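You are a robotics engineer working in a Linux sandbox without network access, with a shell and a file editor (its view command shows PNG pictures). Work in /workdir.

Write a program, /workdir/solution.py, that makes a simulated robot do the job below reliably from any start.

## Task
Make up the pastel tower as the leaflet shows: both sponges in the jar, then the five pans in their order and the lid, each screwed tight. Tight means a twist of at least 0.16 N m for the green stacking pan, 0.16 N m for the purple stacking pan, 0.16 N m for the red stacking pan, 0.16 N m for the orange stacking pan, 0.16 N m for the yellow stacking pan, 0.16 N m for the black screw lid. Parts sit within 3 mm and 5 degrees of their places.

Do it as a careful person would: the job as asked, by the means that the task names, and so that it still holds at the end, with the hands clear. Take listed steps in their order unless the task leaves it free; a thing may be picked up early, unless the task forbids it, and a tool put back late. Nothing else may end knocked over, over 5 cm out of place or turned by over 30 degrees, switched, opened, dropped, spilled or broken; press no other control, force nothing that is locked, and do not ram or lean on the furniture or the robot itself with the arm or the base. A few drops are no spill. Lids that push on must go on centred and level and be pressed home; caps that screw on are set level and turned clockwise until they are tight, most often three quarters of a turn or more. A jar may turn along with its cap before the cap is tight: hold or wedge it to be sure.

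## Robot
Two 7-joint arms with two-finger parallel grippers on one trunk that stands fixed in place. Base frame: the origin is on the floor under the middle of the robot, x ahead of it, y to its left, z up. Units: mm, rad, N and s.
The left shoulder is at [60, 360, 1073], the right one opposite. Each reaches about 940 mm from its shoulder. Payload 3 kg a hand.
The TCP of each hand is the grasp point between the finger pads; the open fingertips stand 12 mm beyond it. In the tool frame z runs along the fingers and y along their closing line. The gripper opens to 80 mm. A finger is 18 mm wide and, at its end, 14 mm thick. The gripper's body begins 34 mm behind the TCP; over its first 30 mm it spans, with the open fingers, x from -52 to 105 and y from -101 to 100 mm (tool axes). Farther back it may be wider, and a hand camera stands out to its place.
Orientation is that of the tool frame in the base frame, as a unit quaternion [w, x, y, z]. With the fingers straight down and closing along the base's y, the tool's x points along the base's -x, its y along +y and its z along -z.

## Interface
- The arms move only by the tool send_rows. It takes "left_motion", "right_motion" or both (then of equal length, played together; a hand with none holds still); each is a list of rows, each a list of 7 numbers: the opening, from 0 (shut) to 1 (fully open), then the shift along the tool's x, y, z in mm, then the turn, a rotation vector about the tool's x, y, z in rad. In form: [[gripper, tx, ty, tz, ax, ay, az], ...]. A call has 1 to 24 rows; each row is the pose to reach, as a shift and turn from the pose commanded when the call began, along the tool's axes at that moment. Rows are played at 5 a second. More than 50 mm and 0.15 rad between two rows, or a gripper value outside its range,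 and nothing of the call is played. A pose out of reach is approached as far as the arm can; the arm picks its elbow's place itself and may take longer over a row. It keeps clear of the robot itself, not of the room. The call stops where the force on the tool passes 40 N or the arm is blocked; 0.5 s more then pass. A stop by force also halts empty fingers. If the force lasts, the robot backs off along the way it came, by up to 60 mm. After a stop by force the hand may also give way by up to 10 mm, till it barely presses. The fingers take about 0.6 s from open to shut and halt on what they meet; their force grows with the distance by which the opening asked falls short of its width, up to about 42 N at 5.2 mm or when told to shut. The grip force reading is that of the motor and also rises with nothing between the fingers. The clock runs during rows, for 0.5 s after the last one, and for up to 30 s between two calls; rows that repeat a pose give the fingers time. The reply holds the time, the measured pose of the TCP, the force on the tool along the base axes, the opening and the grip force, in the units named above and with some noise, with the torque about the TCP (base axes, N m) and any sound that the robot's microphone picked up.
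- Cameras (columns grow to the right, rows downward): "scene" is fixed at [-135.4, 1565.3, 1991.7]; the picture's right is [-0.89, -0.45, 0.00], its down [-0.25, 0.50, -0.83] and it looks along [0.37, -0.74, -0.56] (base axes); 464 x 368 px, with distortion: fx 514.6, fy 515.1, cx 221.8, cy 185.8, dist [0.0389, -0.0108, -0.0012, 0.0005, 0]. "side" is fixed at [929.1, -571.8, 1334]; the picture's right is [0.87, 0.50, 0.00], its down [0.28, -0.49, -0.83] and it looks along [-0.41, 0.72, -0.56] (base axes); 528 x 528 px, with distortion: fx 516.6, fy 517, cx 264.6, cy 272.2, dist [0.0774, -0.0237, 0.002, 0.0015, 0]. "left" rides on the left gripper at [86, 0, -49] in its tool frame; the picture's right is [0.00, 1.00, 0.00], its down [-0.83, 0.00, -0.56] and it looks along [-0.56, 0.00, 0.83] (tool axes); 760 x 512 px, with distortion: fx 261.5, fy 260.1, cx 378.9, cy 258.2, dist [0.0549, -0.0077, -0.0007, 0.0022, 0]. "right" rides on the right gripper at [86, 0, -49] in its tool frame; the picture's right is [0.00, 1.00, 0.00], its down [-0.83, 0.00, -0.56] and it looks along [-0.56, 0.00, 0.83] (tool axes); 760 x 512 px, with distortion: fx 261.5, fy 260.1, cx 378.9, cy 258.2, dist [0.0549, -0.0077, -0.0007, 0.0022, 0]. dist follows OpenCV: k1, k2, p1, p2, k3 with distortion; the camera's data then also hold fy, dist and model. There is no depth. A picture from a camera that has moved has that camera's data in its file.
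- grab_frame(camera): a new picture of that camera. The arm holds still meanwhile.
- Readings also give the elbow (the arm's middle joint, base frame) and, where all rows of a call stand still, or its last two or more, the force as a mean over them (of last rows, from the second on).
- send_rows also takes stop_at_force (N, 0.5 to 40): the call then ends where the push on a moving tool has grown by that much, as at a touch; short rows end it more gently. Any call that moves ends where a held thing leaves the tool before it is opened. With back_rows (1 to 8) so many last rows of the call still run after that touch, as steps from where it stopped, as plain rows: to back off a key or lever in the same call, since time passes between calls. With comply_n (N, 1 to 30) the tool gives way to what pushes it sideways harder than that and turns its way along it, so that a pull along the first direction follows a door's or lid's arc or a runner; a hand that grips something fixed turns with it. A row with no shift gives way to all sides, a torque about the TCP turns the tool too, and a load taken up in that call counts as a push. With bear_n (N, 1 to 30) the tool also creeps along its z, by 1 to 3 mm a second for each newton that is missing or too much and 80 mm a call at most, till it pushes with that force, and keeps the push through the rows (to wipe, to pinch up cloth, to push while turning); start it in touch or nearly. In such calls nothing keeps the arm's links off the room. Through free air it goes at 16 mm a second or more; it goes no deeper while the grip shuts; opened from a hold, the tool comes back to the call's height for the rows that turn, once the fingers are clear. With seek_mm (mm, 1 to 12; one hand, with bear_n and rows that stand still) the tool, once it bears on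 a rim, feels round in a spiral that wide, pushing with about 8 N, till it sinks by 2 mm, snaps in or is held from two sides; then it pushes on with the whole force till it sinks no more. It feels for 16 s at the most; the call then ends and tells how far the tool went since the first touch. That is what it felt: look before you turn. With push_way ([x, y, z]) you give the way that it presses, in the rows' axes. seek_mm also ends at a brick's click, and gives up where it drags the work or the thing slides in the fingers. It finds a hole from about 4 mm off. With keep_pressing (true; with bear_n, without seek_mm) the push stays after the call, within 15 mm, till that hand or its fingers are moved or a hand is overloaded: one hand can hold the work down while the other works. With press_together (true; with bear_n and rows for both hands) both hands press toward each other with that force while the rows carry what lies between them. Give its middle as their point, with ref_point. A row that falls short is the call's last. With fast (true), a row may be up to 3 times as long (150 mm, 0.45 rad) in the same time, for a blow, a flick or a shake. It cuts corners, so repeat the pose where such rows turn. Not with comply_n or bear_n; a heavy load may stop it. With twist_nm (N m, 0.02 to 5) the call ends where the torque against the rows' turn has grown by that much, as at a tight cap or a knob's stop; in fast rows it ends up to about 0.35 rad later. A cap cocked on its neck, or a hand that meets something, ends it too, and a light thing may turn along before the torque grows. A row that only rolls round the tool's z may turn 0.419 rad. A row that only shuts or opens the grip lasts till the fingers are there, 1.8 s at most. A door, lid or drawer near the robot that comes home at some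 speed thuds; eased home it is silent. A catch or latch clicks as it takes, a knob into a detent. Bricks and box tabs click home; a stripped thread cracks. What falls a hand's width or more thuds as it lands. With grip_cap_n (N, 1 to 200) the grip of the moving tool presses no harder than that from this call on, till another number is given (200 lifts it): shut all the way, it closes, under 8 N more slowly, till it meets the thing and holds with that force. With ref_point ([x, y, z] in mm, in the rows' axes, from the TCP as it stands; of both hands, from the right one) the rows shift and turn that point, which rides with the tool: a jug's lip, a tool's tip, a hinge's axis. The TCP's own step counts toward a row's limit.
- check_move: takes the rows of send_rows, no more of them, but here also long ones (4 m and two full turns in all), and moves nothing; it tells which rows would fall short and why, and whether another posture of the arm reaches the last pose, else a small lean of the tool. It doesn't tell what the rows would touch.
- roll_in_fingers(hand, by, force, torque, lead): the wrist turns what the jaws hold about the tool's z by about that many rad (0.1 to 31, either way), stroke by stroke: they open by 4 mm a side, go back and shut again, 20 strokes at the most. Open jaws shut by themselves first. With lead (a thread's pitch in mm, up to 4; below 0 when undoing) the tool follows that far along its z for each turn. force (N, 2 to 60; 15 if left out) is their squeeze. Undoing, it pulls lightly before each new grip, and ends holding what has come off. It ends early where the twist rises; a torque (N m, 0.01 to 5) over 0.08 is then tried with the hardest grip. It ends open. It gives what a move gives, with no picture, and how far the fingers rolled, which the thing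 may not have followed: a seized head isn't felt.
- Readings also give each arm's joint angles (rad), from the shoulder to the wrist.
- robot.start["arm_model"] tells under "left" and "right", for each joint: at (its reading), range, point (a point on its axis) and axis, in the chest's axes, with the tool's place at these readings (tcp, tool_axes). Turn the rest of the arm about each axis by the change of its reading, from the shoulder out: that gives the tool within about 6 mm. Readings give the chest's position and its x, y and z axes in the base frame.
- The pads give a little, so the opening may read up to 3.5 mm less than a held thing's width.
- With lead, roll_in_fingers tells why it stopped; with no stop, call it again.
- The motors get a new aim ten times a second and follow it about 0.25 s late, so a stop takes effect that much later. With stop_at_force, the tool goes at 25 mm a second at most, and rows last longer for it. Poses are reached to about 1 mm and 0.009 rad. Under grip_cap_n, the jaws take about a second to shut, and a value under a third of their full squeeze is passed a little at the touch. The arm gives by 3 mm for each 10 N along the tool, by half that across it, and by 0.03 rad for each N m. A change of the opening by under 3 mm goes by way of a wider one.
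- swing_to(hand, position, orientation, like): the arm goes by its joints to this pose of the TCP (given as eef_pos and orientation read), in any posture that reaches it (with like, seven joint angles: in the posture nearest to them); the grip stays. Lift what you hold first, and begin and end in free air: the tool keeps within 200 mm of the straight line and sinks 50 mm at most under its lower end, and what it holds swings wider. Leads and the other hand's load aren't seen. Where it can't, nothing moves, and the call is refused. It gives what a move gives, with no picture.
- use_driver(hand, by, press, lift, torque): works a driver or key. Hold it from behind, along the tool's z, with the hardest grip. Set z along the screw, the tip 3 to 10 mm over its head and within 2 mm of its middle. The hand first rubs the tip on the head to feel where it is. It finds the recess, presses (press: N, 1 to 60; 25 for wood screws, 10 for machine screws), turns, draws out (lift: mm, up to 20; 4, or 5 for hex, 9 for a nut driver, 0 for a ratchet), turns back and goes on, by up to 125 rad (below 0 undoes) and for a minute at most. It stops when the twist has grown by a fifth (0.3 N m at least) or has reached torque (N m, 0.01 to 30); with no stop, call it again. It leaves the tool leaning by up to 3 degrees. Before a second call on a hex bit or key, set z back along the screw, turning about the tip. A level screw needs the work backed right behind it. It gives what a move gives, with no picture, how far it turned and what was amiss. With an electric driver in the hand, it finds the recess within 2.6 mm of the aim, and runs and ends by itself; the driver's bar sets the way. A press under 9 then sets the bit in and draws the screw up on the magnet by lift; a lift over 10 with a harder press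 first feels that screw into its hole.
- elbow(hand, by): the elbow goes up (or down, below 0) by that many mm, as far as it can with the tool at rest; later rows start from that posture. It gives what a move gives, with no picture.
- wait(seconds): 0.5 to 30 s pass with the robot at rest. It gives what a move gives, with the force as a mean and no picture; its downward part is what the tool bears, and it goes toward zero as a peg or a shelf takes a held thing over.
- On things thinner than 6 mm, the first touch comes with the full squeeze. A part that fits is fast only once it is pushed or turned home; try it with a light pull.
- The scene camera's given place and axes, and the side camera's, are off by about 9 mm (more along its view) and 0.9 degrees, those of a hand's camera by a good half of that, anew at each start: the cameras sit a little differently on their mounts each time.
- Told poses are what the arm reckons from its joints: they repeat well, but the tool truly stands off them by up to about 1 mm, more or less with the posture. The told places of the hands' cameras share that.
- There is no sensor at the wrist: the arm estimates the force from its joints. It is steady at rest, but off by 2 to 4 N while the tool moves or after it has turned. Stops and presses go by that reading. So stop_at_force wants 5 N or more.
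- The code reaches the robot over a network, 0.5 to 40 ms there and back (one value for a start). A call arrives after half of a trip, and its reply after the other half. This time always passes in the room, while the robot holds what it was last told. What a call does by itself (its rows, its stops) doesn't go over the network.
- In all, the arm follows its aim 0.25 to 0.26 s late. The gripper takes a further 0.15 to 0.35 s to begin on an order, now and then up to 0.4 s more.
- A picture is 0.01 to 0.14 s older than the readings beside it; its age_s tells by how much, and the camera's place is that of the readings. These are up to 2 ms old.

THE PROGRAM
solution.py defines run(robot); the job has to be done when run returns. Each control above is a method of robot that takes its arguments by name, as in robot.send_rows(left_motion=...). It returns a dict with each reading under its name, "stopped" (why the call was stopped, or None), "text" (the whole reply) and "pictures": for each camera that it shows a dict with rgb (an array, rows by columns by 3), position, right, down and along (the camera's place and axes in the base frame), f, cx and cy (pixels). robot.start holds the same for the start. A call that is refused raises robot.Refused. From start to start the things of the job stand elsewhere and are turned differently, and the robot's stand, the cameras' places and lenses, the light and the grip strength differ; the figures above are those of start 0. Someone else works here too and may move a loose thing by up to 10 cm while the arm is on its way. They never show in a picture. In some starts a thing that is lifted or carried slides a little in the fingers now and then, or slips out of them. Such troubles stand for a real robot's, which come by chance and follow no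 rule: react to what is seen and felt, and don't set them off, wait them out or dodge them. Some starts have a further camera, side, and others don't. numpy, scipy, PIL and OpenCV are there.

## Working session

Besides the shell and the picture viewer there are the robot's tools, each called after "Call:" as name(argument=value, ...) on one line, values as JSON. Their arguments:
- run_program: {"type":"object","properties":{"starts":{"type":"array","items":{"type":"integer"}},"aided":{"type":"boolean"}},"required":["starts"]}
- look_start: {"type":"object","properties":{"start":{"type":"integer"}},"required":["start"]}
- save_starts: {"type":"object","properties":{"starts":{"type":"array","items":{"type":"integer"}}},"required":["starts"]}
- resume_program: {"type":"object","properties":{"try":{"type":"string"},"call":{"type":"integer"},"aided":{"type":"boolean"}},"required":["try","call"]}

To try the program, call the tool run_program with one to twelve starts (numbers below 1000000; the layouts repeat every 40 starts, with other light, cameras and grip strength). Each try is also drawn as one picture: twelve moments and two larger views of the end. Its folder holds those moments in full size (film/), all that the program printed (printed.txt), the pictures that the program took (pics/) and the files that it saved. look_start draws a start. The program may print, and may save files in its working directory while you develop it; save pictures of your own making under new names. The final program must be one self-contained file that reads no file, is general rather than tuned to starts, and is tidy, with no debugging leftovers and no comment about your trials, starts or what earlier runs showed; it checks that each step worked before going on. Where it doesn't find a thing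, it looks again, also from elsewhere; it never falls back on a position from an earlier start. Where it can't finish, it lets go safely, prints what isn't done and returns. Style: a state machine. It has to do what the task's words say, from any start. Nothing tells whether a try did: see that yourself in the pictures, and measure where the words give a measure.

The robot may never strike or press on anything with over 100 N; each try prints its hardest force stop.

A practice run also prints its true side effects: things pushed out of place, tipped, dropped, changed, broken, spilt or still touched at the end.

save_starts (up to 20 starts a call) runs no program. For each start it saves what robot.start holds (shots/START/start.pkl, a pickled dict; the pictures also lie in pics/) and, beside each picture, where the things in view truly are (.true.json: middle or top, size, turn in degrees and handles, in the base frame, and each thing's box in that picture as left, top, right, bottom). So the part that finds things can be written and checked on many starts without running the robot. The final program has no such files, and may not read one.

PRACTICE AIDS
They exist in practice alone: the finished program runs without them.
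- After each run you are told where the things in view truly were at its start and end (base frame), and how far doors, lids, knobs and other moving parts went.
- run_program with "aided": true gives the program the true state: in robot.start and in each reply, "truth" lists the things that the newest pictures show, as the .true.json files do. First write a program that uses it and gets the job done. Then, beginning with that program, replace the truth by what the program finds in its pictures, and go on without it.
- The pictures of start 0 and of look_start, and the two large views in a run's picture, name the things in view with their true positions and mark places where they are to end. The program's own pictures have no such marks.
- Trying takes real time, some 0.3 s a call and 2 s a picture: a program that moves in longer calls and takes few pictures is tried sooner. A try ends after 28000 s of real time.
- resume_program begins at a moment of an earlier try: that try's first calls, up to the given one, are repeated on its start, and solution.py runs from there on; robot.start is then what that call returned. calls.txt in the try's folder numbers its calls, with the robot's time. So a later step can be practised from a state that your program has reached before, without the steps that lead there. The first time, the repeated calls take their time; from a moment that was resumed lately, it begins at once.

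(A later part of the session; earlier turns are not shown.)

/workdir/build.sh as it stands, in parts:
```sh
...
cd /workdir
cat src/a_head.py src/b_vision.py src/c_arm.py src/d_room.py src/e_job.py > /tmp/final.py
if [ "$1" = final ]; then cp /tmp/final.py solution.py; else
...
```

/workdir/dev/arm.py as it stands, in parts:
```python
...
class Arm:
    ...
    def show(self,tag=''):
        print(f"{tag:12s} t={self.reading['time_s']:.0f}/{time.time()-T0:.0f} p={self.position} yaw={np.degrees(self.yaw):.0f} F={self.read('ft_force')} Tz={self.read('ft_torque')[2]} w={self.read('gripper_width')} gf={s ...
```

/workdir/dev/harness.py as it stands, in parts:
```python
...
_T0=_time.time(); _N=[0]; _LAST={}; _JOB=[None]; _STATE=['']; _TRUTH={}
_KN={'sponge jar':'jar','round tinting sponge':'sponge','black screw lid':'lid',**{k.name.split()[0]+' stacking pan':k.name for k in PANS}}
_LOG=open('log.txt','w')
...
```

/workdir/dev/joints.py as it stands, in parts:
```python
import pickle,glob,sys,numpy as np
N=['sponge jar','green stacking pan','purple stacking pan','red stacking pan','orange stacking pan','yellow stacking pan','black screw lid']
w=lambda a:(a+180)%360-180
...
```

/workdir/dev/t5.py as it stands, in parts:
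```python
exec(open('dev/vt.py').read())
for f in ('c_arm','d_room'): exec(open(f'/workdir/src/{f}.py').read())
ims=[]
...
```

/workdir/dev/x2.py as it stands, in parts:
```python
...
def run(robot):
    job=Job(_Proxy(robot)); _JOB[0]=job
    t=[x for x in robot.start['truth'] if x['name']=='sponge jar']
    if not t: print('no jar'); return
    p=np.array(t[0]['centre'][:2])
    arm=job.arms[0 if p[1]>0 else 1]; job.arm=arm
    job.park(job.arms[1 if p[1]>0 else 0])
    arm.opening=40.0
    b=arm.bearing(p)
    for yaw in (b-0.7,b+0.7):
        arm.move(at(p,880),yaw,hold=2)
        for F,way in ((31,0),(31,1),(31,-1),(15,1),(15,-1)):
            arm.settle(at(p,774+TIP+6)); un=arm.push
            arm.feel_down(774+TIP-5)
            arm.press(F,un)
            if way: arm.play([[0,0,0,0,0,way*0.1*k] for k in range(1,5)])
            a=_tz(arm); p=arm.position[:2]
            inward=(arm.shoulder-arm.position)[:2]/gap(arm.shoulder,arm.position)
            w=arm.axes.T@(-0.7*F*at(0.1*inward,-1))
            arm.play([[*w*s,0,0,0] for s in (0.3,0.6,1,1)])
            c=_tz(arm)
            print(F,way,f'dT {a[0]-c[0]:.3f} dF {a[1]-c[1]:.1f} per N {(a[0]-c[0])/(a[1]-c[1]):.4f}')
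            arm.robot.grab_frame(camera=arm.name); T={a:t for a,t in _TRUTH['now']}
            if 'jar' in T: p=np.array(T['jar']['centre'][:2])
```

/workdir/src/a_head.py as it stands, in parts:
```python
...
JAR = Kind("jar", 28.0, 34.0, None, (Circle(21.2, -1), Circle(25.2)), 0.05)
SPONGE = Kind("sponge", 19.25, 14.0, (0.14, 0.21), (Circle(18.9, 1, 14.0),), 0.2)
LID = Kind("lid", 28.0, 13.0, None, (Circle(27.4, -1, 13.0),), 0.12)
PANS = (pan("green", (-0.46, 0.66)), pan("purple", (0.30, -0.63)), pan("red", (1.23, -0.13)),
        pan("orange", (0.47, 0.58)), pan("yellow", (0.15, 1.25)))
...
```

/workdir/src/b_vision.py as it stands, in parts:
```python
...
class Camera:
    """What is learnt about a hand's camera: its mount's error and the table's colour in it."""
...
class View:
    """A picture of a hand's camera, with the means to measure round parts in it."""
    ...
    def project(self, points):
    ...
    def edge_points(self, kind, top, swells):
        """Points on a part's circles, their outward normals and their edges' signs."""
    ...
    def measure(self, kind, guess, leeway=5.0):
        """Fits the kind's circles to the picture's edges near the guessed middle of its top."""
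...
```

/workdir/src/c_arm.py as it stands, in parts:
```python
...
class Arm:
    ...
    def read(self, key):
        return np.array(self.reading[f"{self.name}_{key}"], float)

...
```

```bash
cd /workdir; for r in 005 006 007 008 009 010 011; do echo "--- $r"; wc -l < runs/${r}_start25/printed.txt; done; for r in 008 009 010 011; do echo "--- $r"; cut -c1-190 runs/${r}_start25/printed.txt | head -60; done
```

```text
--- 005
81
--- 006
27
--- 007
36
--- 008
40
--- 009
78
--- 010
38
--- 011
50
--- 008
open           t=64.9 p=[538.2 -97.3 783.6] yaw=-108.8 F=[-5.7, 0.4, -0.9] T=[-0.82, -0.66, 0.21] w=68.1 gf=0.0 stop=
up             t=69.7 p=[536.7 -97.6 791. ] yaw=17.5 F=[-2.7, 0.5, -1.2] T=[-0.41, -0.29, 0.13] w=68.1 gf=0.2 stop=
back           t=75.1 p=[538.2 -96.9 784.4] yaw=114.5 F=[-3.8, -0.4, -0.7] T=[-0.07, -0.35, 0.03] w=68.1 gf=0.0 stop=
Tz 0.086 sd 0.016 [0.09, 0.06, 0.1, 0.1, 0.09, 0.1, 0.06, 0.09]
shut           t=85.0 p=[537.9 -97.7 784.1] yaw=114.5 F=[-3.5, -0.7, -0.6] T=[0.09, -0.46, 0.0] w=54.4 gf=36.1 stop=
       sponge j [537.0, -97.0, 757.0] y125.0 t0 [740.0, 773.0] | green st [537.0, -97.0, 779.0] y-21.0 t0 [769.0, 788.0]
bear           t=87.2 p=[539.6 -96.6 783. ] yaw=114.4 F=[-6.7, -3.7, 27.3] T=[-0.05, -0.21, 0.08] w=54.4 gf=36.0 stop=
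       sponge j [539.0, -96.0, 757.0] y125.0 t0 [740.0, 773.0] | green st [539.0, -96.0, 778.0] y-21.0 t0 [769.0, 788.0]
turn           t=88.7 p=[540.  -96.1 782.8] yaw=100.6 F=[-7.3, -4.3, 30.3] T=[-0.38, -0.05, 0.1] w=54.4 gf=35.1 stop=
       sponge j [540.0, -95.0, 757.0] y124.0 t0 [740.0, 773.0] | green st [540.0, -95.0, 778.0] y-35.0 t0 [768.0, 788.0]
turn           t=90.3 p=[540.6 -95.5 782.8] yaw=86.0 F=[-8.3, -2.8, 30.5] T=[-0.04, -0.23, 0.11] w=54.4 gf=36.0 stop=
       sponge j [540.0, -95.0, 757.0] y124.0 t0 [740.0, 773.0] | green st [540.0, -95.0, 778.0] y-49.0 t0 [768.0, 788.0]
turn           t=91.8 p=[540.9 -95.2 782.7] yaw=71.6 F=[-6.5, -1.9, 27.2] T=[-0.41, -0.22, 0.03] w=54.4 gf=36.3 stop=
       sponge j [541.0, -95.0, 757.0] y124.0 t0 [740.0, 773.0] | green st [541.0, -95.0, 778.0] y-64.0 t0 [768.0, 788.0]
turn           t=93.4 p=[541.1 -95.1 782.5] yaw=57.4 F=[-4.5, -1.3, 28.9] T=[-0.38, -0.18, 0.21] w=54.4 gf=35.9 stop=
       sponge j [541.0, -95.0, 757.0] y124.0 t0 [740.0, 773.0] | green st [541.0, -95.0, 778.0] y-78.0 t0 [768.0, 788.0]
turn           t=95.0 p=[541.5 -94.9 782.5] yaw=43.2 F=[-6.4, -1.5, 30.7] T=[-0.39, -0.49, 0.2] w=54.4 gf=35.8 stop=
       sponge j [541.0, -94.0, 757.0] y123.0 t0 [740.0, 773.0] | green st [541.0, -94.0, 778.0] y-92.0 t0 [768.0, 788.0]
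turn           t=96.6 p=[541.6 -94.6 782.3] yaw=28.6 F=[-1.3, 0.5, 29.1] T=[-0.53, -0.24, -0.04] w=54.4 gf=36.0 stop=
       sponge j [541.0, -94.0, 757.0] y123.0 t0 [740.0, 773.0] | green st [541.0, -94.0, 778.0] y-107.0 t0 [768.0, 788.0]
turn           t=98.2 p=[541.7 -94.6 782.2] yaw=14.8 F=[-2.7, 0.8, 26.3] T=[-0.66, -0.36, 0.19] w=54.4 gf=36.0 stop=
       sponge j [542.0, -94.0, 757.0] y122.0 t0 [740.0, 773.0] | green st [542.0, -94.0, 778.0] y-121.0 t0 [768.0, 787.0]
turn           t=99.7 p=[542.4 -94.3 782.1] yaw=0.6 F=[-3.5, -0.8, 30.7] T=[-0.69, -0.32, 0.35] w=54.4 gf=35.9 stop=
       sponge j [542.0, -94.0, 757.0] y116.0 t0 [740.0, 773.0] | green st [542.0, -94.0, 778.0] y-135.0 t0 [768.0, 788.0]
Tz 0.170 sd 0.012 [0.18, 0.19, 0.17, 0.16, 0.16, 0.15, 0.17, 0.18]
tw0.1          t=109.9 p=[543.5 -93.9 782.5] yaw=1.3 F=[-4.0, 0.1, 0.2] T=[-0.41, -0.51, 0.17] w=54.4 gf=36.1 stop=stopped in row 2 (right hand): the torque grew by the amount asked; the com
   >> ['stopped in row 2 (right hand): the torque grew by the amount asked; the commanded pose is now the measured one']
       sponge j [543.0, -94.0, 757.0] y117.0 t0 [740.0, 774.0] | green st [543.0, -94.0, 778.0] y-134.0 t0 [768.0, 788.0]
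tw0.15         t=111.9 p=[545.  -93.2 782.3] yaw=2.5 F=[-3.0, -1.9, 1.1] T=[-0.52, -0.34, 0.18] w=54.4 gf=36.2 stop=stopped in row 2 (right hand): the torque grew by the amount asked; the co
   >> ['stopped in row 2 (right hand): the torque grew by the amount asked; the commanded pose is now the measured one']
       sponge j [545.0, -92.0, 757.0] y118.0 t0 [740.0, 774.0] | green st [545.0, -92.0, 778.0] y-133.0 t0 [768.0, 788.0]
tw0.2          t=114.0 p=[548.1 -91.4 782.3] yaw=3.4 F=[-4.4, -0.5, 2.4] T=[-0.28, -0.46, 0.22] w=54.4 gf=36.3 stop=stopped in row 3 (right hand): the torque grew by the amount asked; the co
   >> ['stopped in row 3 (right hand): the torque grew by the amount asked; the commanded pose is now the measured one']
       sponge j [548.0, -91.0, 757.0] y119.0 t0 [740.0, 774.0] | green st [548.0, -91.0, 778.0] y-132.0 t0 [768.0, 788.0]
tw0.25         t=116.7 p=[551.  -89.8 782.3] yaw=2.2 F=[-4.9, -2.0, 3.3] T=[-0.41, -0.46, 0.17] w=54.4 gf=35.6 stop=stopped in row 4 (right hand): the torque grew by the amount asked; the co
   >> ['stopped in row 4 (right hand): the torque grew by the amount asked; the commanded pose is now the measured one']
       sponge j [551.0, -89.0, 757.0] y118.0 t0 [740.0, 774.0] | green st [551.0, -89.0, 778.0] y-133.0 t0 [768.0, 788.0]
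tw0.3          t=119.0 p=[554.1 -88.2 782.4] yaw=2.1 F=[-6.1, -0.3, 3.6] T=[-0.5, -0.61, 0.17] w=54.4 gf=35.8 stop=stopped in row 3 (right hand): the torque grew by the amount asked; the com
   >> ['stopped in row 3 (right hand): the torque grew by the amount asked; the commanded pose is now the measured one']
       sponge j [554.0, -88.0, 757.0] y117.0 t0 [740.0, 773.0] | green st [554.0, -88.0, 778.0] y-133.0 t0 [768.0, 788.0]
--- 009
               t=104.9 p=[500.4 -59.7 960.1] yaw=90.4 F=[-0.9, 0.3, -1.5] T=[-0.11, -0.13, 0.11] w=54.4 gf=35.7 stop=
rel 117.0 jar [500.0, -60.0, 934.0] -162.0 t1 pan [500.0, -59.0, 955.0] t1
               t=111.9 p=[500.6  60.3 929.4] yaw=90.2 F=[-0.6, 0.2, -2.0] T=[-0.22, -0.36, 0.31] w=79.9 gf=0.1 stop=
time_s: 111.9
left_eef_pos: [500.6, 60.3, 929.4]
left_orientation: [0.502, 0.498, 0.501, -0.499]
left_ft_force: [-0.6, 0.2, -2.0]
left_mean force: [-0.69, 0.29, -1.78]
left_ft_torque: [-0.22, -0.36, 0.31]
left_gripper_width: 79.9
left_grasp_force: 0.1
left_joint angles: [0.396, 0.391, -0.175, 2.368, 1.819, 1.545, -2.749]
left_elbow: [246.0, 298.1, 1334.0]
right_eef_pos: [500.3, -59.7, 959.9]
right_orientation: [-0.002, 0.71, -0.705, -0.001]
right_ft_force: [-1.6, 1.2, -1.2]
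right_mean force: [-2.12, 1.36, -0.94]
right_ft_torque: [-0.3, -0.31, 0.09]
right_gripper_width: 54.4
right_grasp_force: 35.9
right_joint angles: [0.377, 0.103, 0.223, 2.253, -0.03, 0.785, -0.958]
right_elbow: [158.1, -302.0, 1379.1]
left joints allow a turn about the tool's z of: [0.873, -4.712]
chest position: [0.0, 0.2, 1073.1]
chest axes: [[1.0, 0.0, 0.0], [0.0, 1.0, 0.0], [0.0, 0.0, 1.0]]
               t=117.8 p=[499.9 -57.1 929.6] yaw=45.1 F=[1.7, 2.1, 0.4] T=[0.06, 0.01, -0.23] w=79.9 gf=0.2 stop=
               t=119.6 p=[499.6 -57.2 929.8] yaw=44.9 F=[1.1, 1.3, 0.6] T=[0.05, 0.02, -0.29] w=52.9 gf=36.4 stop=
               t=119.6 p=[500.2 -59.7 959.8] yaw=90.4 F=[-2.3, 1.2, -0.5] T=[-0.33, -0.33, -0.02] w=54.4 gf=36.2 stop=
rel 117.0 jar [500.0, -60.0, 934.0] -162.0 t1 pan [500.0, -59.0, 955.0] t1
Tz 0.017 sd 0.012 [0.0, 0.03, 0.02] Tz -0.283 sd 0.009 [-0.27, -0.29, -0.29]
0 yaw 88.6 [-0.26, -0.32, 0.37] [0.12, -0.03, -0.41] [-2.3, 0.2, 0.1] rel 115.0 jar [500.0, -60.0, 934.0] -162.0 t1 pan [500.0, -59.0, 955.0] t1
   >> ['taken']
1 yaw 86.9 [-0.24, -0.31, 0.24] [0.13, -0.01, -0.42] [-2.5, 0.5, 0.6] rel 113.0 jar [500.0, -59.0, 934.0] -162.0 t1 pan [500.0, -59.0, 955.0] t1
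   >> ['taken']
2 yaw 85.4 [-0.25, -0.23, 0.25] [0.11, -0.01, -0.5] [-1.8, 0.5, 0.2] rel 112.0 jar [500.0, -59.0, 934.0] -162.0 t1 pan [500.0, -59.0, 955.0] t1
   >> ['taken']
3 yaw 83.5 [-0.43, -0.29, 0.3] [0.1, 0.0, -0.49] [-2.7, 1.6, -0.7] rel 111.0 jar [500.0, -59.0, 934.0] -163.0 t1 pan [500.0, -59.0, 955.0] t1
   >> ['taken']
4 yaw 81.9 [-0.2, -0.24, 0.27] [0.1, -0.01, -0.5] [-2.6, 1.4, -0.5] rel 109.0 jar [500.0, -59.0, 934.0] -163.0 t1 pan [500.0, -59.0, 955.0] t1
   >> ['taken']
5 yaw 79.9 [-0.32, -0.31, 0.36] [0.06, -0.04, -0.5] [-2.5, 0.9, -1.4] rel 108.0 jar [500.0, -59.0, 934.0] -163.0 t1 pan [500.0, -59.0, 955.0] t1
   >> ['taken']
6 yaw 78.1 [-0.25, -0.38, 0.41] [0.04, -0.01, -0.5] [-4.0, 0.0, -0.8] rel 106.0 jar [500.0, -59.0, 934.0] -163.0 t1 pan [500.0, -59.0, 955.0] t1
   >> ['taken']
7 yaw 76.4 [-0.41, -0.34, 0.4] [0.04, 0.0, -0.52] [-3.9, 1.5, -1.0] rel 104.0 jar [500.0, -59.0, 934.0] -163.0 t1 pan [500.0, -59.0, 955.0] t1
   >> ['taken']
8 yaw 74.8 [-0.21, -0.35, 0.32] [0.06, 0.04, -0.44] [-2.2, 0.5, -1.9] rel 102.0 jar [500.0, -60.0, 934.0] -163.0 t1 pan [500.0, -59.0, 955.0] t1
   >> ['taken']
9 yaw 73.2 [-0.35, -0.36, 0.88] [0.05, 0.0, -0.95] [-2.2, 0.8, -2.4] rel 101.0 jar [500.0, -59.0, 934.0] -163.0 t1 pan [500.0, -59.0, 955.0] t1
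   >> ['taken']
10 yaw 71.6 [-0.32, -0.42, 0.99] [-0.09, -0.03, -0.99] [-3.4, -2.7, -1.2] rel 101.0 jar [500.0, -59.0, 934.0] -164.0 t1 pan [500.0, -58.0, 955.0] t1
   >> ['taken']
11 yaw 69.8 [-0.16, -0.29, 0.95] [-0.26, -0.06, -1.08] [-2.9, -1.5, -3.1] rel 102.0 jar [500.0, -59.0, 934.0] -164.0 t1 pan [500.0, -59.0, 955.0] t1
   >> ['taken']
12 yaw 68.0 [-0.21, -0.51, 0.88] [-0.21, -0.04, -0.96] [-3.9, -0.8, -1.1] rel 101.0 jar [500.0, -59.0, 933.0] -164.0 t1 pan [500.0, -59.0, 955.0] t1
   >> ['taken']
13 yaw 66.2 [-0.26, -0.48, 0.94] [-0.09, -0.01, -1.01] [-3.3, -0.6, -1.9] rel 101.0 jar [500.0, -60.0, 934.0] -164.0 t1 pan [500.0, -59.0, 955.0] t1
   >> ['taken']
14 yaw 64.4 [-0.17, -0.54, 0.89] [0.0, -0.02, -1.13] [-4.0, -1.8, -0.6] rel 102.0 jar [500.0, -59.0, 934.0] -164.0 t1 pan [500.0, -59.0, 955.0] t1
   >> ['taken']
--- 010
rel 137.0
108.4 R 0.07 L -0.09 rel 135.0
106.3 R 0.1 L -0.2 
104.4 R 0.01 L -0.1 
102.3 R 0.18 L -0.2 
100.6 R 0.19 L -0.19 rel 127.0
98.2 R 0.18 L -0.24 
96.2 R 0.22 L -0.23 
94.3 R 0.3 L -0.27 
92.3 R 0.15 L -0.3 rel 119.0
90.4 R 0.07 L -0.26 
88.3 R 0.07 L -0.35 
86.0 R 0.13 L -0.32 
84.4 R 0.22 L -0.39 rel 112.0
82.3 R 0.36 L -0.39 
80.3 R 0.29 L -0.36 
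78.2 R 0.27 L -0.3 
76.4 R 0.41 L -0.42 rel 104.0
74.1 R 0.46 L -0.4 
72.6 R 0.93 L -0.92 
73.7 R 0.34 L -0.26 rel 102.0
76.2 R -0.26 L 0.15 
78.1 R -0.18 L 0.21 
80.0 R -0.08 L 0.13 
82.0 R -0.17 L 0.14 rel 109.0
84.3 R -0.1 L 0.14 
85.9 R -0.21 L 0.04 
88.2 R -0.05 L -0.11 
90.2 R -0.06 L -0.02 rel 117.0
92.4 R -0.08 L -0.07 
94.3 R -0.11 L -0.01 
96.3 R 0.0 L 0.02 
98.2 R -0.05 L -0.03 rel 125.0
100.1 R -0.08 L -0.03 
102.1 R 0.09 L -0.04 
104.3 R 0.09 L -0.05 
106.1 R -0.11 L -0.06 rel 133.0
open R 0.01 L -0.09
--- 011
               t=101.0 p=[537.1 -97.6 776.5] yaw=14.2 F=[-3.8, -1.2, -1.4] T=[-0.33, -0.33, 0.18] w=68.5 gf=0.1 stop=
               t=107.4 p=[541.3 -94.8 784.3] yaw=149.3 F=[-2.8, 0.6, -2.5] T=[-0.2, -0.34, 0.23] w=68.5 gf=0.0 stop=
               t=109.0 p=[541.3 -94.9 784.3] yaw=149.3 F=[-3.0, 1.0, -1.9] T=[-0.26, -0.31, 0.22] w=55.1 gf=35.7 stop=
rel 117.0 jar [541.0, -94.0, 757.0] 122.0
press          t=110.4 p=[541.6 -94.5 784.2] yaw=149.3 F=[-3.95, -1.25, 7.07] T=[-0.22, -0.41, 0.17] w=55.1 gf=35.8 stop=
press          t=111.7 p=[542.3 -94.  784.1] yaw=149.3 F=[-4.51, -1.14, 14.79] T=[-0.22, -0.36, 0.16] w=55.1 gf=35.5 stop=
press          t=113.0 p=[542.5 -93.8 784.1] yaw=149.3 F=[-4.62, -1.07, 16.48] T=[-0.32, -0.3, 0.15] w=55.1 gf=36.3 stop=
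press          t=114.3 p=[542.6 -93.6 784.1] yaw=149.4 F=[-4.51, -0.02, 20.27] T=[-0.3, -0.23, 0.17] w=55.1 gf=36.0 stop=
cmd [541.   -94.6  774.15]
turn 20        t=116.0 p=[543.7 -93.4 783.8] yaw=132.5 F=[-1.3, 0.6, 20.8] T=[-0.4, -0.2, 0.09] w=55.1 gf=36.1 stop=
rel 116.0 jar [543.0, -93.0, 757.0] 106.0
turn 20        t=117.8 p=[543.2 -93.3 783.9] yaw=115.0 F=[-0.3, -1.6, 16.4] T=[-0.09, -0.16, 0.08] w=55.1 gf=36.4 stop=
rel 117.0 jar [543.0, -93.0, 757.0] 88.0
turn 20        t=119.5 p=[543.6 -93.2 783.8] yaw=97.7 F=[-7.0, -2.3, 21.7] T=[-0.07, -0.47, 0.19] w=55.1 gf=36.2 stop=
rel 117.0 jar [543.0, -93.0, 757.0] 71.0
wait           t=120.6 p=[543.7 -93.1 783.8] yaw=97.5 F=[-6.3, -2.1, 21.1] T=[-0.05, -0.47, 0.14] w=55.1 gf=35.8 stop=
press          t=121.9 p=[543.8 -93.  783.8] yaw=97.5 F=[-5.96, -1.03, 22.9] T=[-0.08, -0.43, 0.15] w=55.1 gf=35.8 stop=
press          t=123.2 p=[544.  -92.7 783.8] yaw=97.5 F=[-5.93, -2.61, 26.78] T=[-0.2, -0.47, 0.12] w=55.1 gf=35.8 stop=
press          t=124.5 p=[544.1 -92.5 783.8] yaw=97.5 F=[-5.7, -2.06, 26.49] T=[-0.23, -0.4, 0.1] w=55.1 gf=36.5 stop=
press          t=125.9 p=[544.1 -92.4 783.8] yaw=97.5 F=[-5.47, -1.91, 26.19] T=[-0.18, -0.44, 0.13] w=55.1 gf=36.2 stop=
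cmd [541.   -94.6  770.17]
turn 28        t=127.7 p=[544.2 -92.3 783.4] yaw=80.8 F=[-3.2, -0.1, 27.4] T=[-0.22, -0.24, 0.22] w=55.1 gf=35.9 stop=
rel 112.0 jar [544.0, -92.0, 757.0] 59.0
turn 28        t=129.4 p=[544.1 -92.6 782.7] yaw=63.8 F=[-2.8, -0.1, 26.0] T=[-0.3, -0.34, 0.12] w=55.1 gf=35.8 stop=
rel 112.0 jar [544.0, -92.0, 757.0] 42.0
turn 28        t=131.2 p=[544.2 -92.6 782.6] yaw=46.2 F=[-2.7, 2.0, 23.4] T=[-0.54, -0.41, 0.21] w=55.1 gf=36.3 stop=
rel 113.0 jar [544.0, -92.0, 757.0] 24.0
wait           t=132.2 p=[544.2 -92.6 782.6] yaw=46.2 F=[-2.4, 1.3, 23.4] T=[-0.6, -0.38, 0.13] w=55.1 gf=36.0 stop=
press          t=133.6 p=[544.2 -92.4 782.2] yaw=46.2 F=[-4.17, -0.32, 29.5] T=[-0.42, -0.38, 0.03] w=55.1 gf=35.9 stop=
press          t=134.9 p=[544.6 -92.3 782.1] yaw=46.2 F=[-4.18, -0.75, 30.28] T=[-0.44, -0.29, 0.06] w=55.1 gf=36.3 stop=
press          t=136.2 p=[544.8 -92.2 782. ] yaw=46.2 F=[-5.21, -1.19, 32.45] T=[-0.45, -0.31, 0.02] w=55.1 gf=36.3 stop=
cmd [541.  -94.6 765.9]
turn 33        t=137.9 p=[545.  -91.3 782.1] yaw=29.3 F=[-4.2, 1.1, 32.7] T=[-0.42, -0.44, 0.36] w=55.1 gf=35.9 stop=
rel 108.0 jar [545.0, -91.0, 756.0] 12.0
turn 33        t=139.7 p=[545.5 -91.6 782. ] yaw=11.9 F=[-3.0, 0.2, 30.7] T=[-0.43, -0.45, 0.37] w=55.1 gf=36.4 stop=
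rel 108.0 jar [546.0, -91.0, 757.0] -5.0
turn 33        t=141.4 p=[546.  -91.9 781.9] yaw=-5.2 F=[-1.4, -0.6, 30.5] T=[-0.86, -0.46, 0.4] w=55.1 gf=36.1 stop=
rel 108.0 jar [546.0, -91.0, 757.0] -22.0
wait           t=142.5 p=[545.9 -91.9 781.9] yaw=-5.5 F=[-2.7, -0.6, 31.9] T=[-0.76, -0.49, 0.25] w=55.1 gf=35.7 stop=
press          t=143.8 p=[545.8 -91.9 781.9] yaw=-5.6 F=[-3.08, -1.29, 33.65] T=[-0.75, -0.42, 0.17] w=55.1 gf=35.9 stop=
press          t=145.1 p=[545.7 -91.8 781.9] yaw=-5.6 F=[-3.36, -1.09, 33.79] T=[-0.77, -0.38, 0.18] w=55.1 gf=36.2 stop=
press          t=146.4 p=[545.7 -91.7 781.8] yaw=-5.6 F=[-3.83, -1.29, 36.24] T=[-0.85, -0.36, 0.2] w=55.1 gf=35.8 stop=
cmd [541.   -94.6  763.57]
turn 36        t=148.2 p=[546.9 -92.3 781.9] yaw=-22.2 F=[-2.6, -3.2, 34.9] T=[-0.77, -0.49, 0.3] w=55.1 gf=35.6 stop=
rel 102.0 jar [547.0, -92.0, 756.0] -33.0
turn 36        t=149.9 p=[546.4 -91.6 781.2] yaw=-39.5 F=[-1.5, -2.7, 31.6] T=[-0.18, -0.36, 0.4] w=55.1 gf=35.4 stop=
rel 101.0 jar [547.0, -92.0, 756.0] -49.0
turn 36        t=151.7 p=[545.5 -90.6 781. ] yaw=-56.7 F=[-5.5, 0.9, 31.9] T=[-0.45, -0.66, 0.42] w=55.1 gf=36.2 stop=
rel 102.0 jar [545.0, -91.0, 756.0] -67.0
wait           t=152.8 p=[545.6 -90.8 781. ] yaw=-57.2 F=[-5.4, 1.0, 32.5] T=[-0.5, -0.7, 0.24] w=55.1 gf=36.2 stop=
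```

```bash
cd /workdir && sed -n '/^  14[0-9] /p;/^  15[0-3] /p' runs/015_start27/log.txt | cut -c1-170; cat > dev/show.py <<'E'
import sys,pickle,numpy as np,cv2
sys.path.insert(0,'/workdir/dev')
src=''.join(open('/workdir/src/'+f).read() for f in ('a_head.py','b_vision.py','c_arm.py','d_room.py'))
exec(src)
KN={'sponge jar':JAR,'round tinting sponge':SPONGE,'black screw lid':LID,**{k.name.split()[0]+' stacking pan':k for k in PANS}}
def load(f):
    d=pickle.load(open(f,'rb')); r=d['read']; eye=np.array(d['pic']['position'])
    h=min(('left','right'),key=lambda h:np.linalg.norm(eye-r[h+'_eef_pos']))
    c=Camera(); c.mount=d['mount'][h]; c.table_colour=d['colour'][h]
    R=Rotation.from_quat(np.roll(r[h+'_orientation'],-1)).as_matrix()
    v=View(d['pic'],c,np.array(r[h+'_eef_pos']),R,r[h+'_gripper_width']); v.truth=[(KN[t['name']],t) for t in d['truth'] or [] if t['name'] in KN]; v.tcp=np.array(r[h+'_eef_pos']); v.R=R
    return v
def draw(v,s,scale=3,half=110):
    im=cv2.resize(v.picture['rgb'],None,fx=scale,fy=scale,interpolation=cv2.INTER_CUBIC)
    for p in v.project(v.edge_points(s.kind,s.top,[0]*len(s.kind.circles))[0]): cv2.circle(im,tuple(int((x+.5)*scale) for x in p),1,(255,0,255),-1)
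    c=np.clip(v.project(s.top),half,[760-half,512-half]).astype(int)
    return im[(c[1]-half)*scale:(c[1]+half)*scale,(c[0]-half)*scale:(c[0]+half)*scale]
E
python - <<'E'
exec(open('/workdir/dev/show.py').read())
import glob
ims=[]
for f in ['runs/015_start27/0410_tighten.pkl','runs/015_start27/0398_bring.pkl','runs/015_start7/0360_bring.pkl']:
    v=load(f); t=[t for k,t in v.truth if k is LID][0]
    s=v.measure(LID,np.array(t['centre'])+[0,0,5.0],7.); print(t['centre'],s.top,s.swell,s.support); ims.append(draw(v,s,2,150))
cv2.imwrite('v/a.png',np.hstack(ims)[...,::-1])
E
```

```text
  140 r t243.9 n22 [659.4 100.  841.9] y115 F[-1.3 -1.4 -3.8] Tz-0.27 w54.8 g39.0  
  141 r t244.8 n2 [659.5  99.9 841.8] y115 F[-1.4 -1.2 -3.4] Tz-0.26 w54.8 g39.1  
  142 look jar [661.0, 100.0, 757.0] y32 t0 | spo [662.0, 100.0, 765.0] y-68 t0 | spo [660.0, 100.0, 751.0] y177 t0 | gre [659.0, 100.0, 837.0] y-77 t0
  143 r t246.4 n5 [661.5  99.7 792.8] y115 F[-0.2 -1.4 -3.6] Tz-0.12 w54.8 g39.3  
  144 r t248.4 n8 [661.5 100.  785.5] y115 F[0.3 0.8 1.5] Tz0.16 w54.8 g39.3 stopped in row 7 (right hand): the force on the tool changed by as much as was asked; the com
  145 r t250.3 n7 [661.6 100.  785.5] y115 F[0.3 0.7 3.7] Tz0.13 w54.8 g39.0  
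  146 r t253.2 n12 [661.5  99.9 785.3] y23 F[-1.3  2.4  5.1] Tz0.24 w54.8 g38.5  
  147 r t256.2 n12 [661.3 100.4 785.2] y-68 F[-0.9  3.9  8.1] Tz0.4 w54.8 g38.9  
  148 r t257.9 n2 [661.2 100.3 785.2] y-69 F[-1.9  3.5  4.3] Tz0.46 w67.0 g0.0  
  149 r t259.0 n2 [660.9  99.9 828.2] y-69 F[-2.4  3.3  5.6] Tz0.44 w67.0 g0.2  
  150 r t259.8 n1 [661.1 100.  835.4] y-69 F[-1.   2.7  4.9] Tz0.28 w67.0 g0.2  
  151 r t264.7 n22 [661.4 100.1 840.6] y98 F[-0.8  0.3  0.2] Tz-0.12 w40.0 g0.0  
  152 r t268.6 n17 [661.5 100.6 843.6] y-149 F[-0.6  0.9 -0.7] Tz-0.17 w40.0 g0.1  
  153 look jar [661.0, 99.0, 757.0] y-138 t0 | spo [660.0, 100.0, 765.0] y122 t0 | spo [662.0, 99.0, 751.0] y7 t0 | gre [661.0, 99.0, 780.0] y100 t0
[645.0, 90.0, 847.0] [645.39208084  90.04960203 852.        ] 0.4000193652076558 0.609375
[645.0, 91.0, 902.0] [644.21944691  94.17883035 907.        ] 0.9710129262223761 0.6304347826086957
[605.0, -37.0, 902.0] [603.03469503 -34.44639663 907.        ] 0.8339559863123895 0.9791666666666666
```

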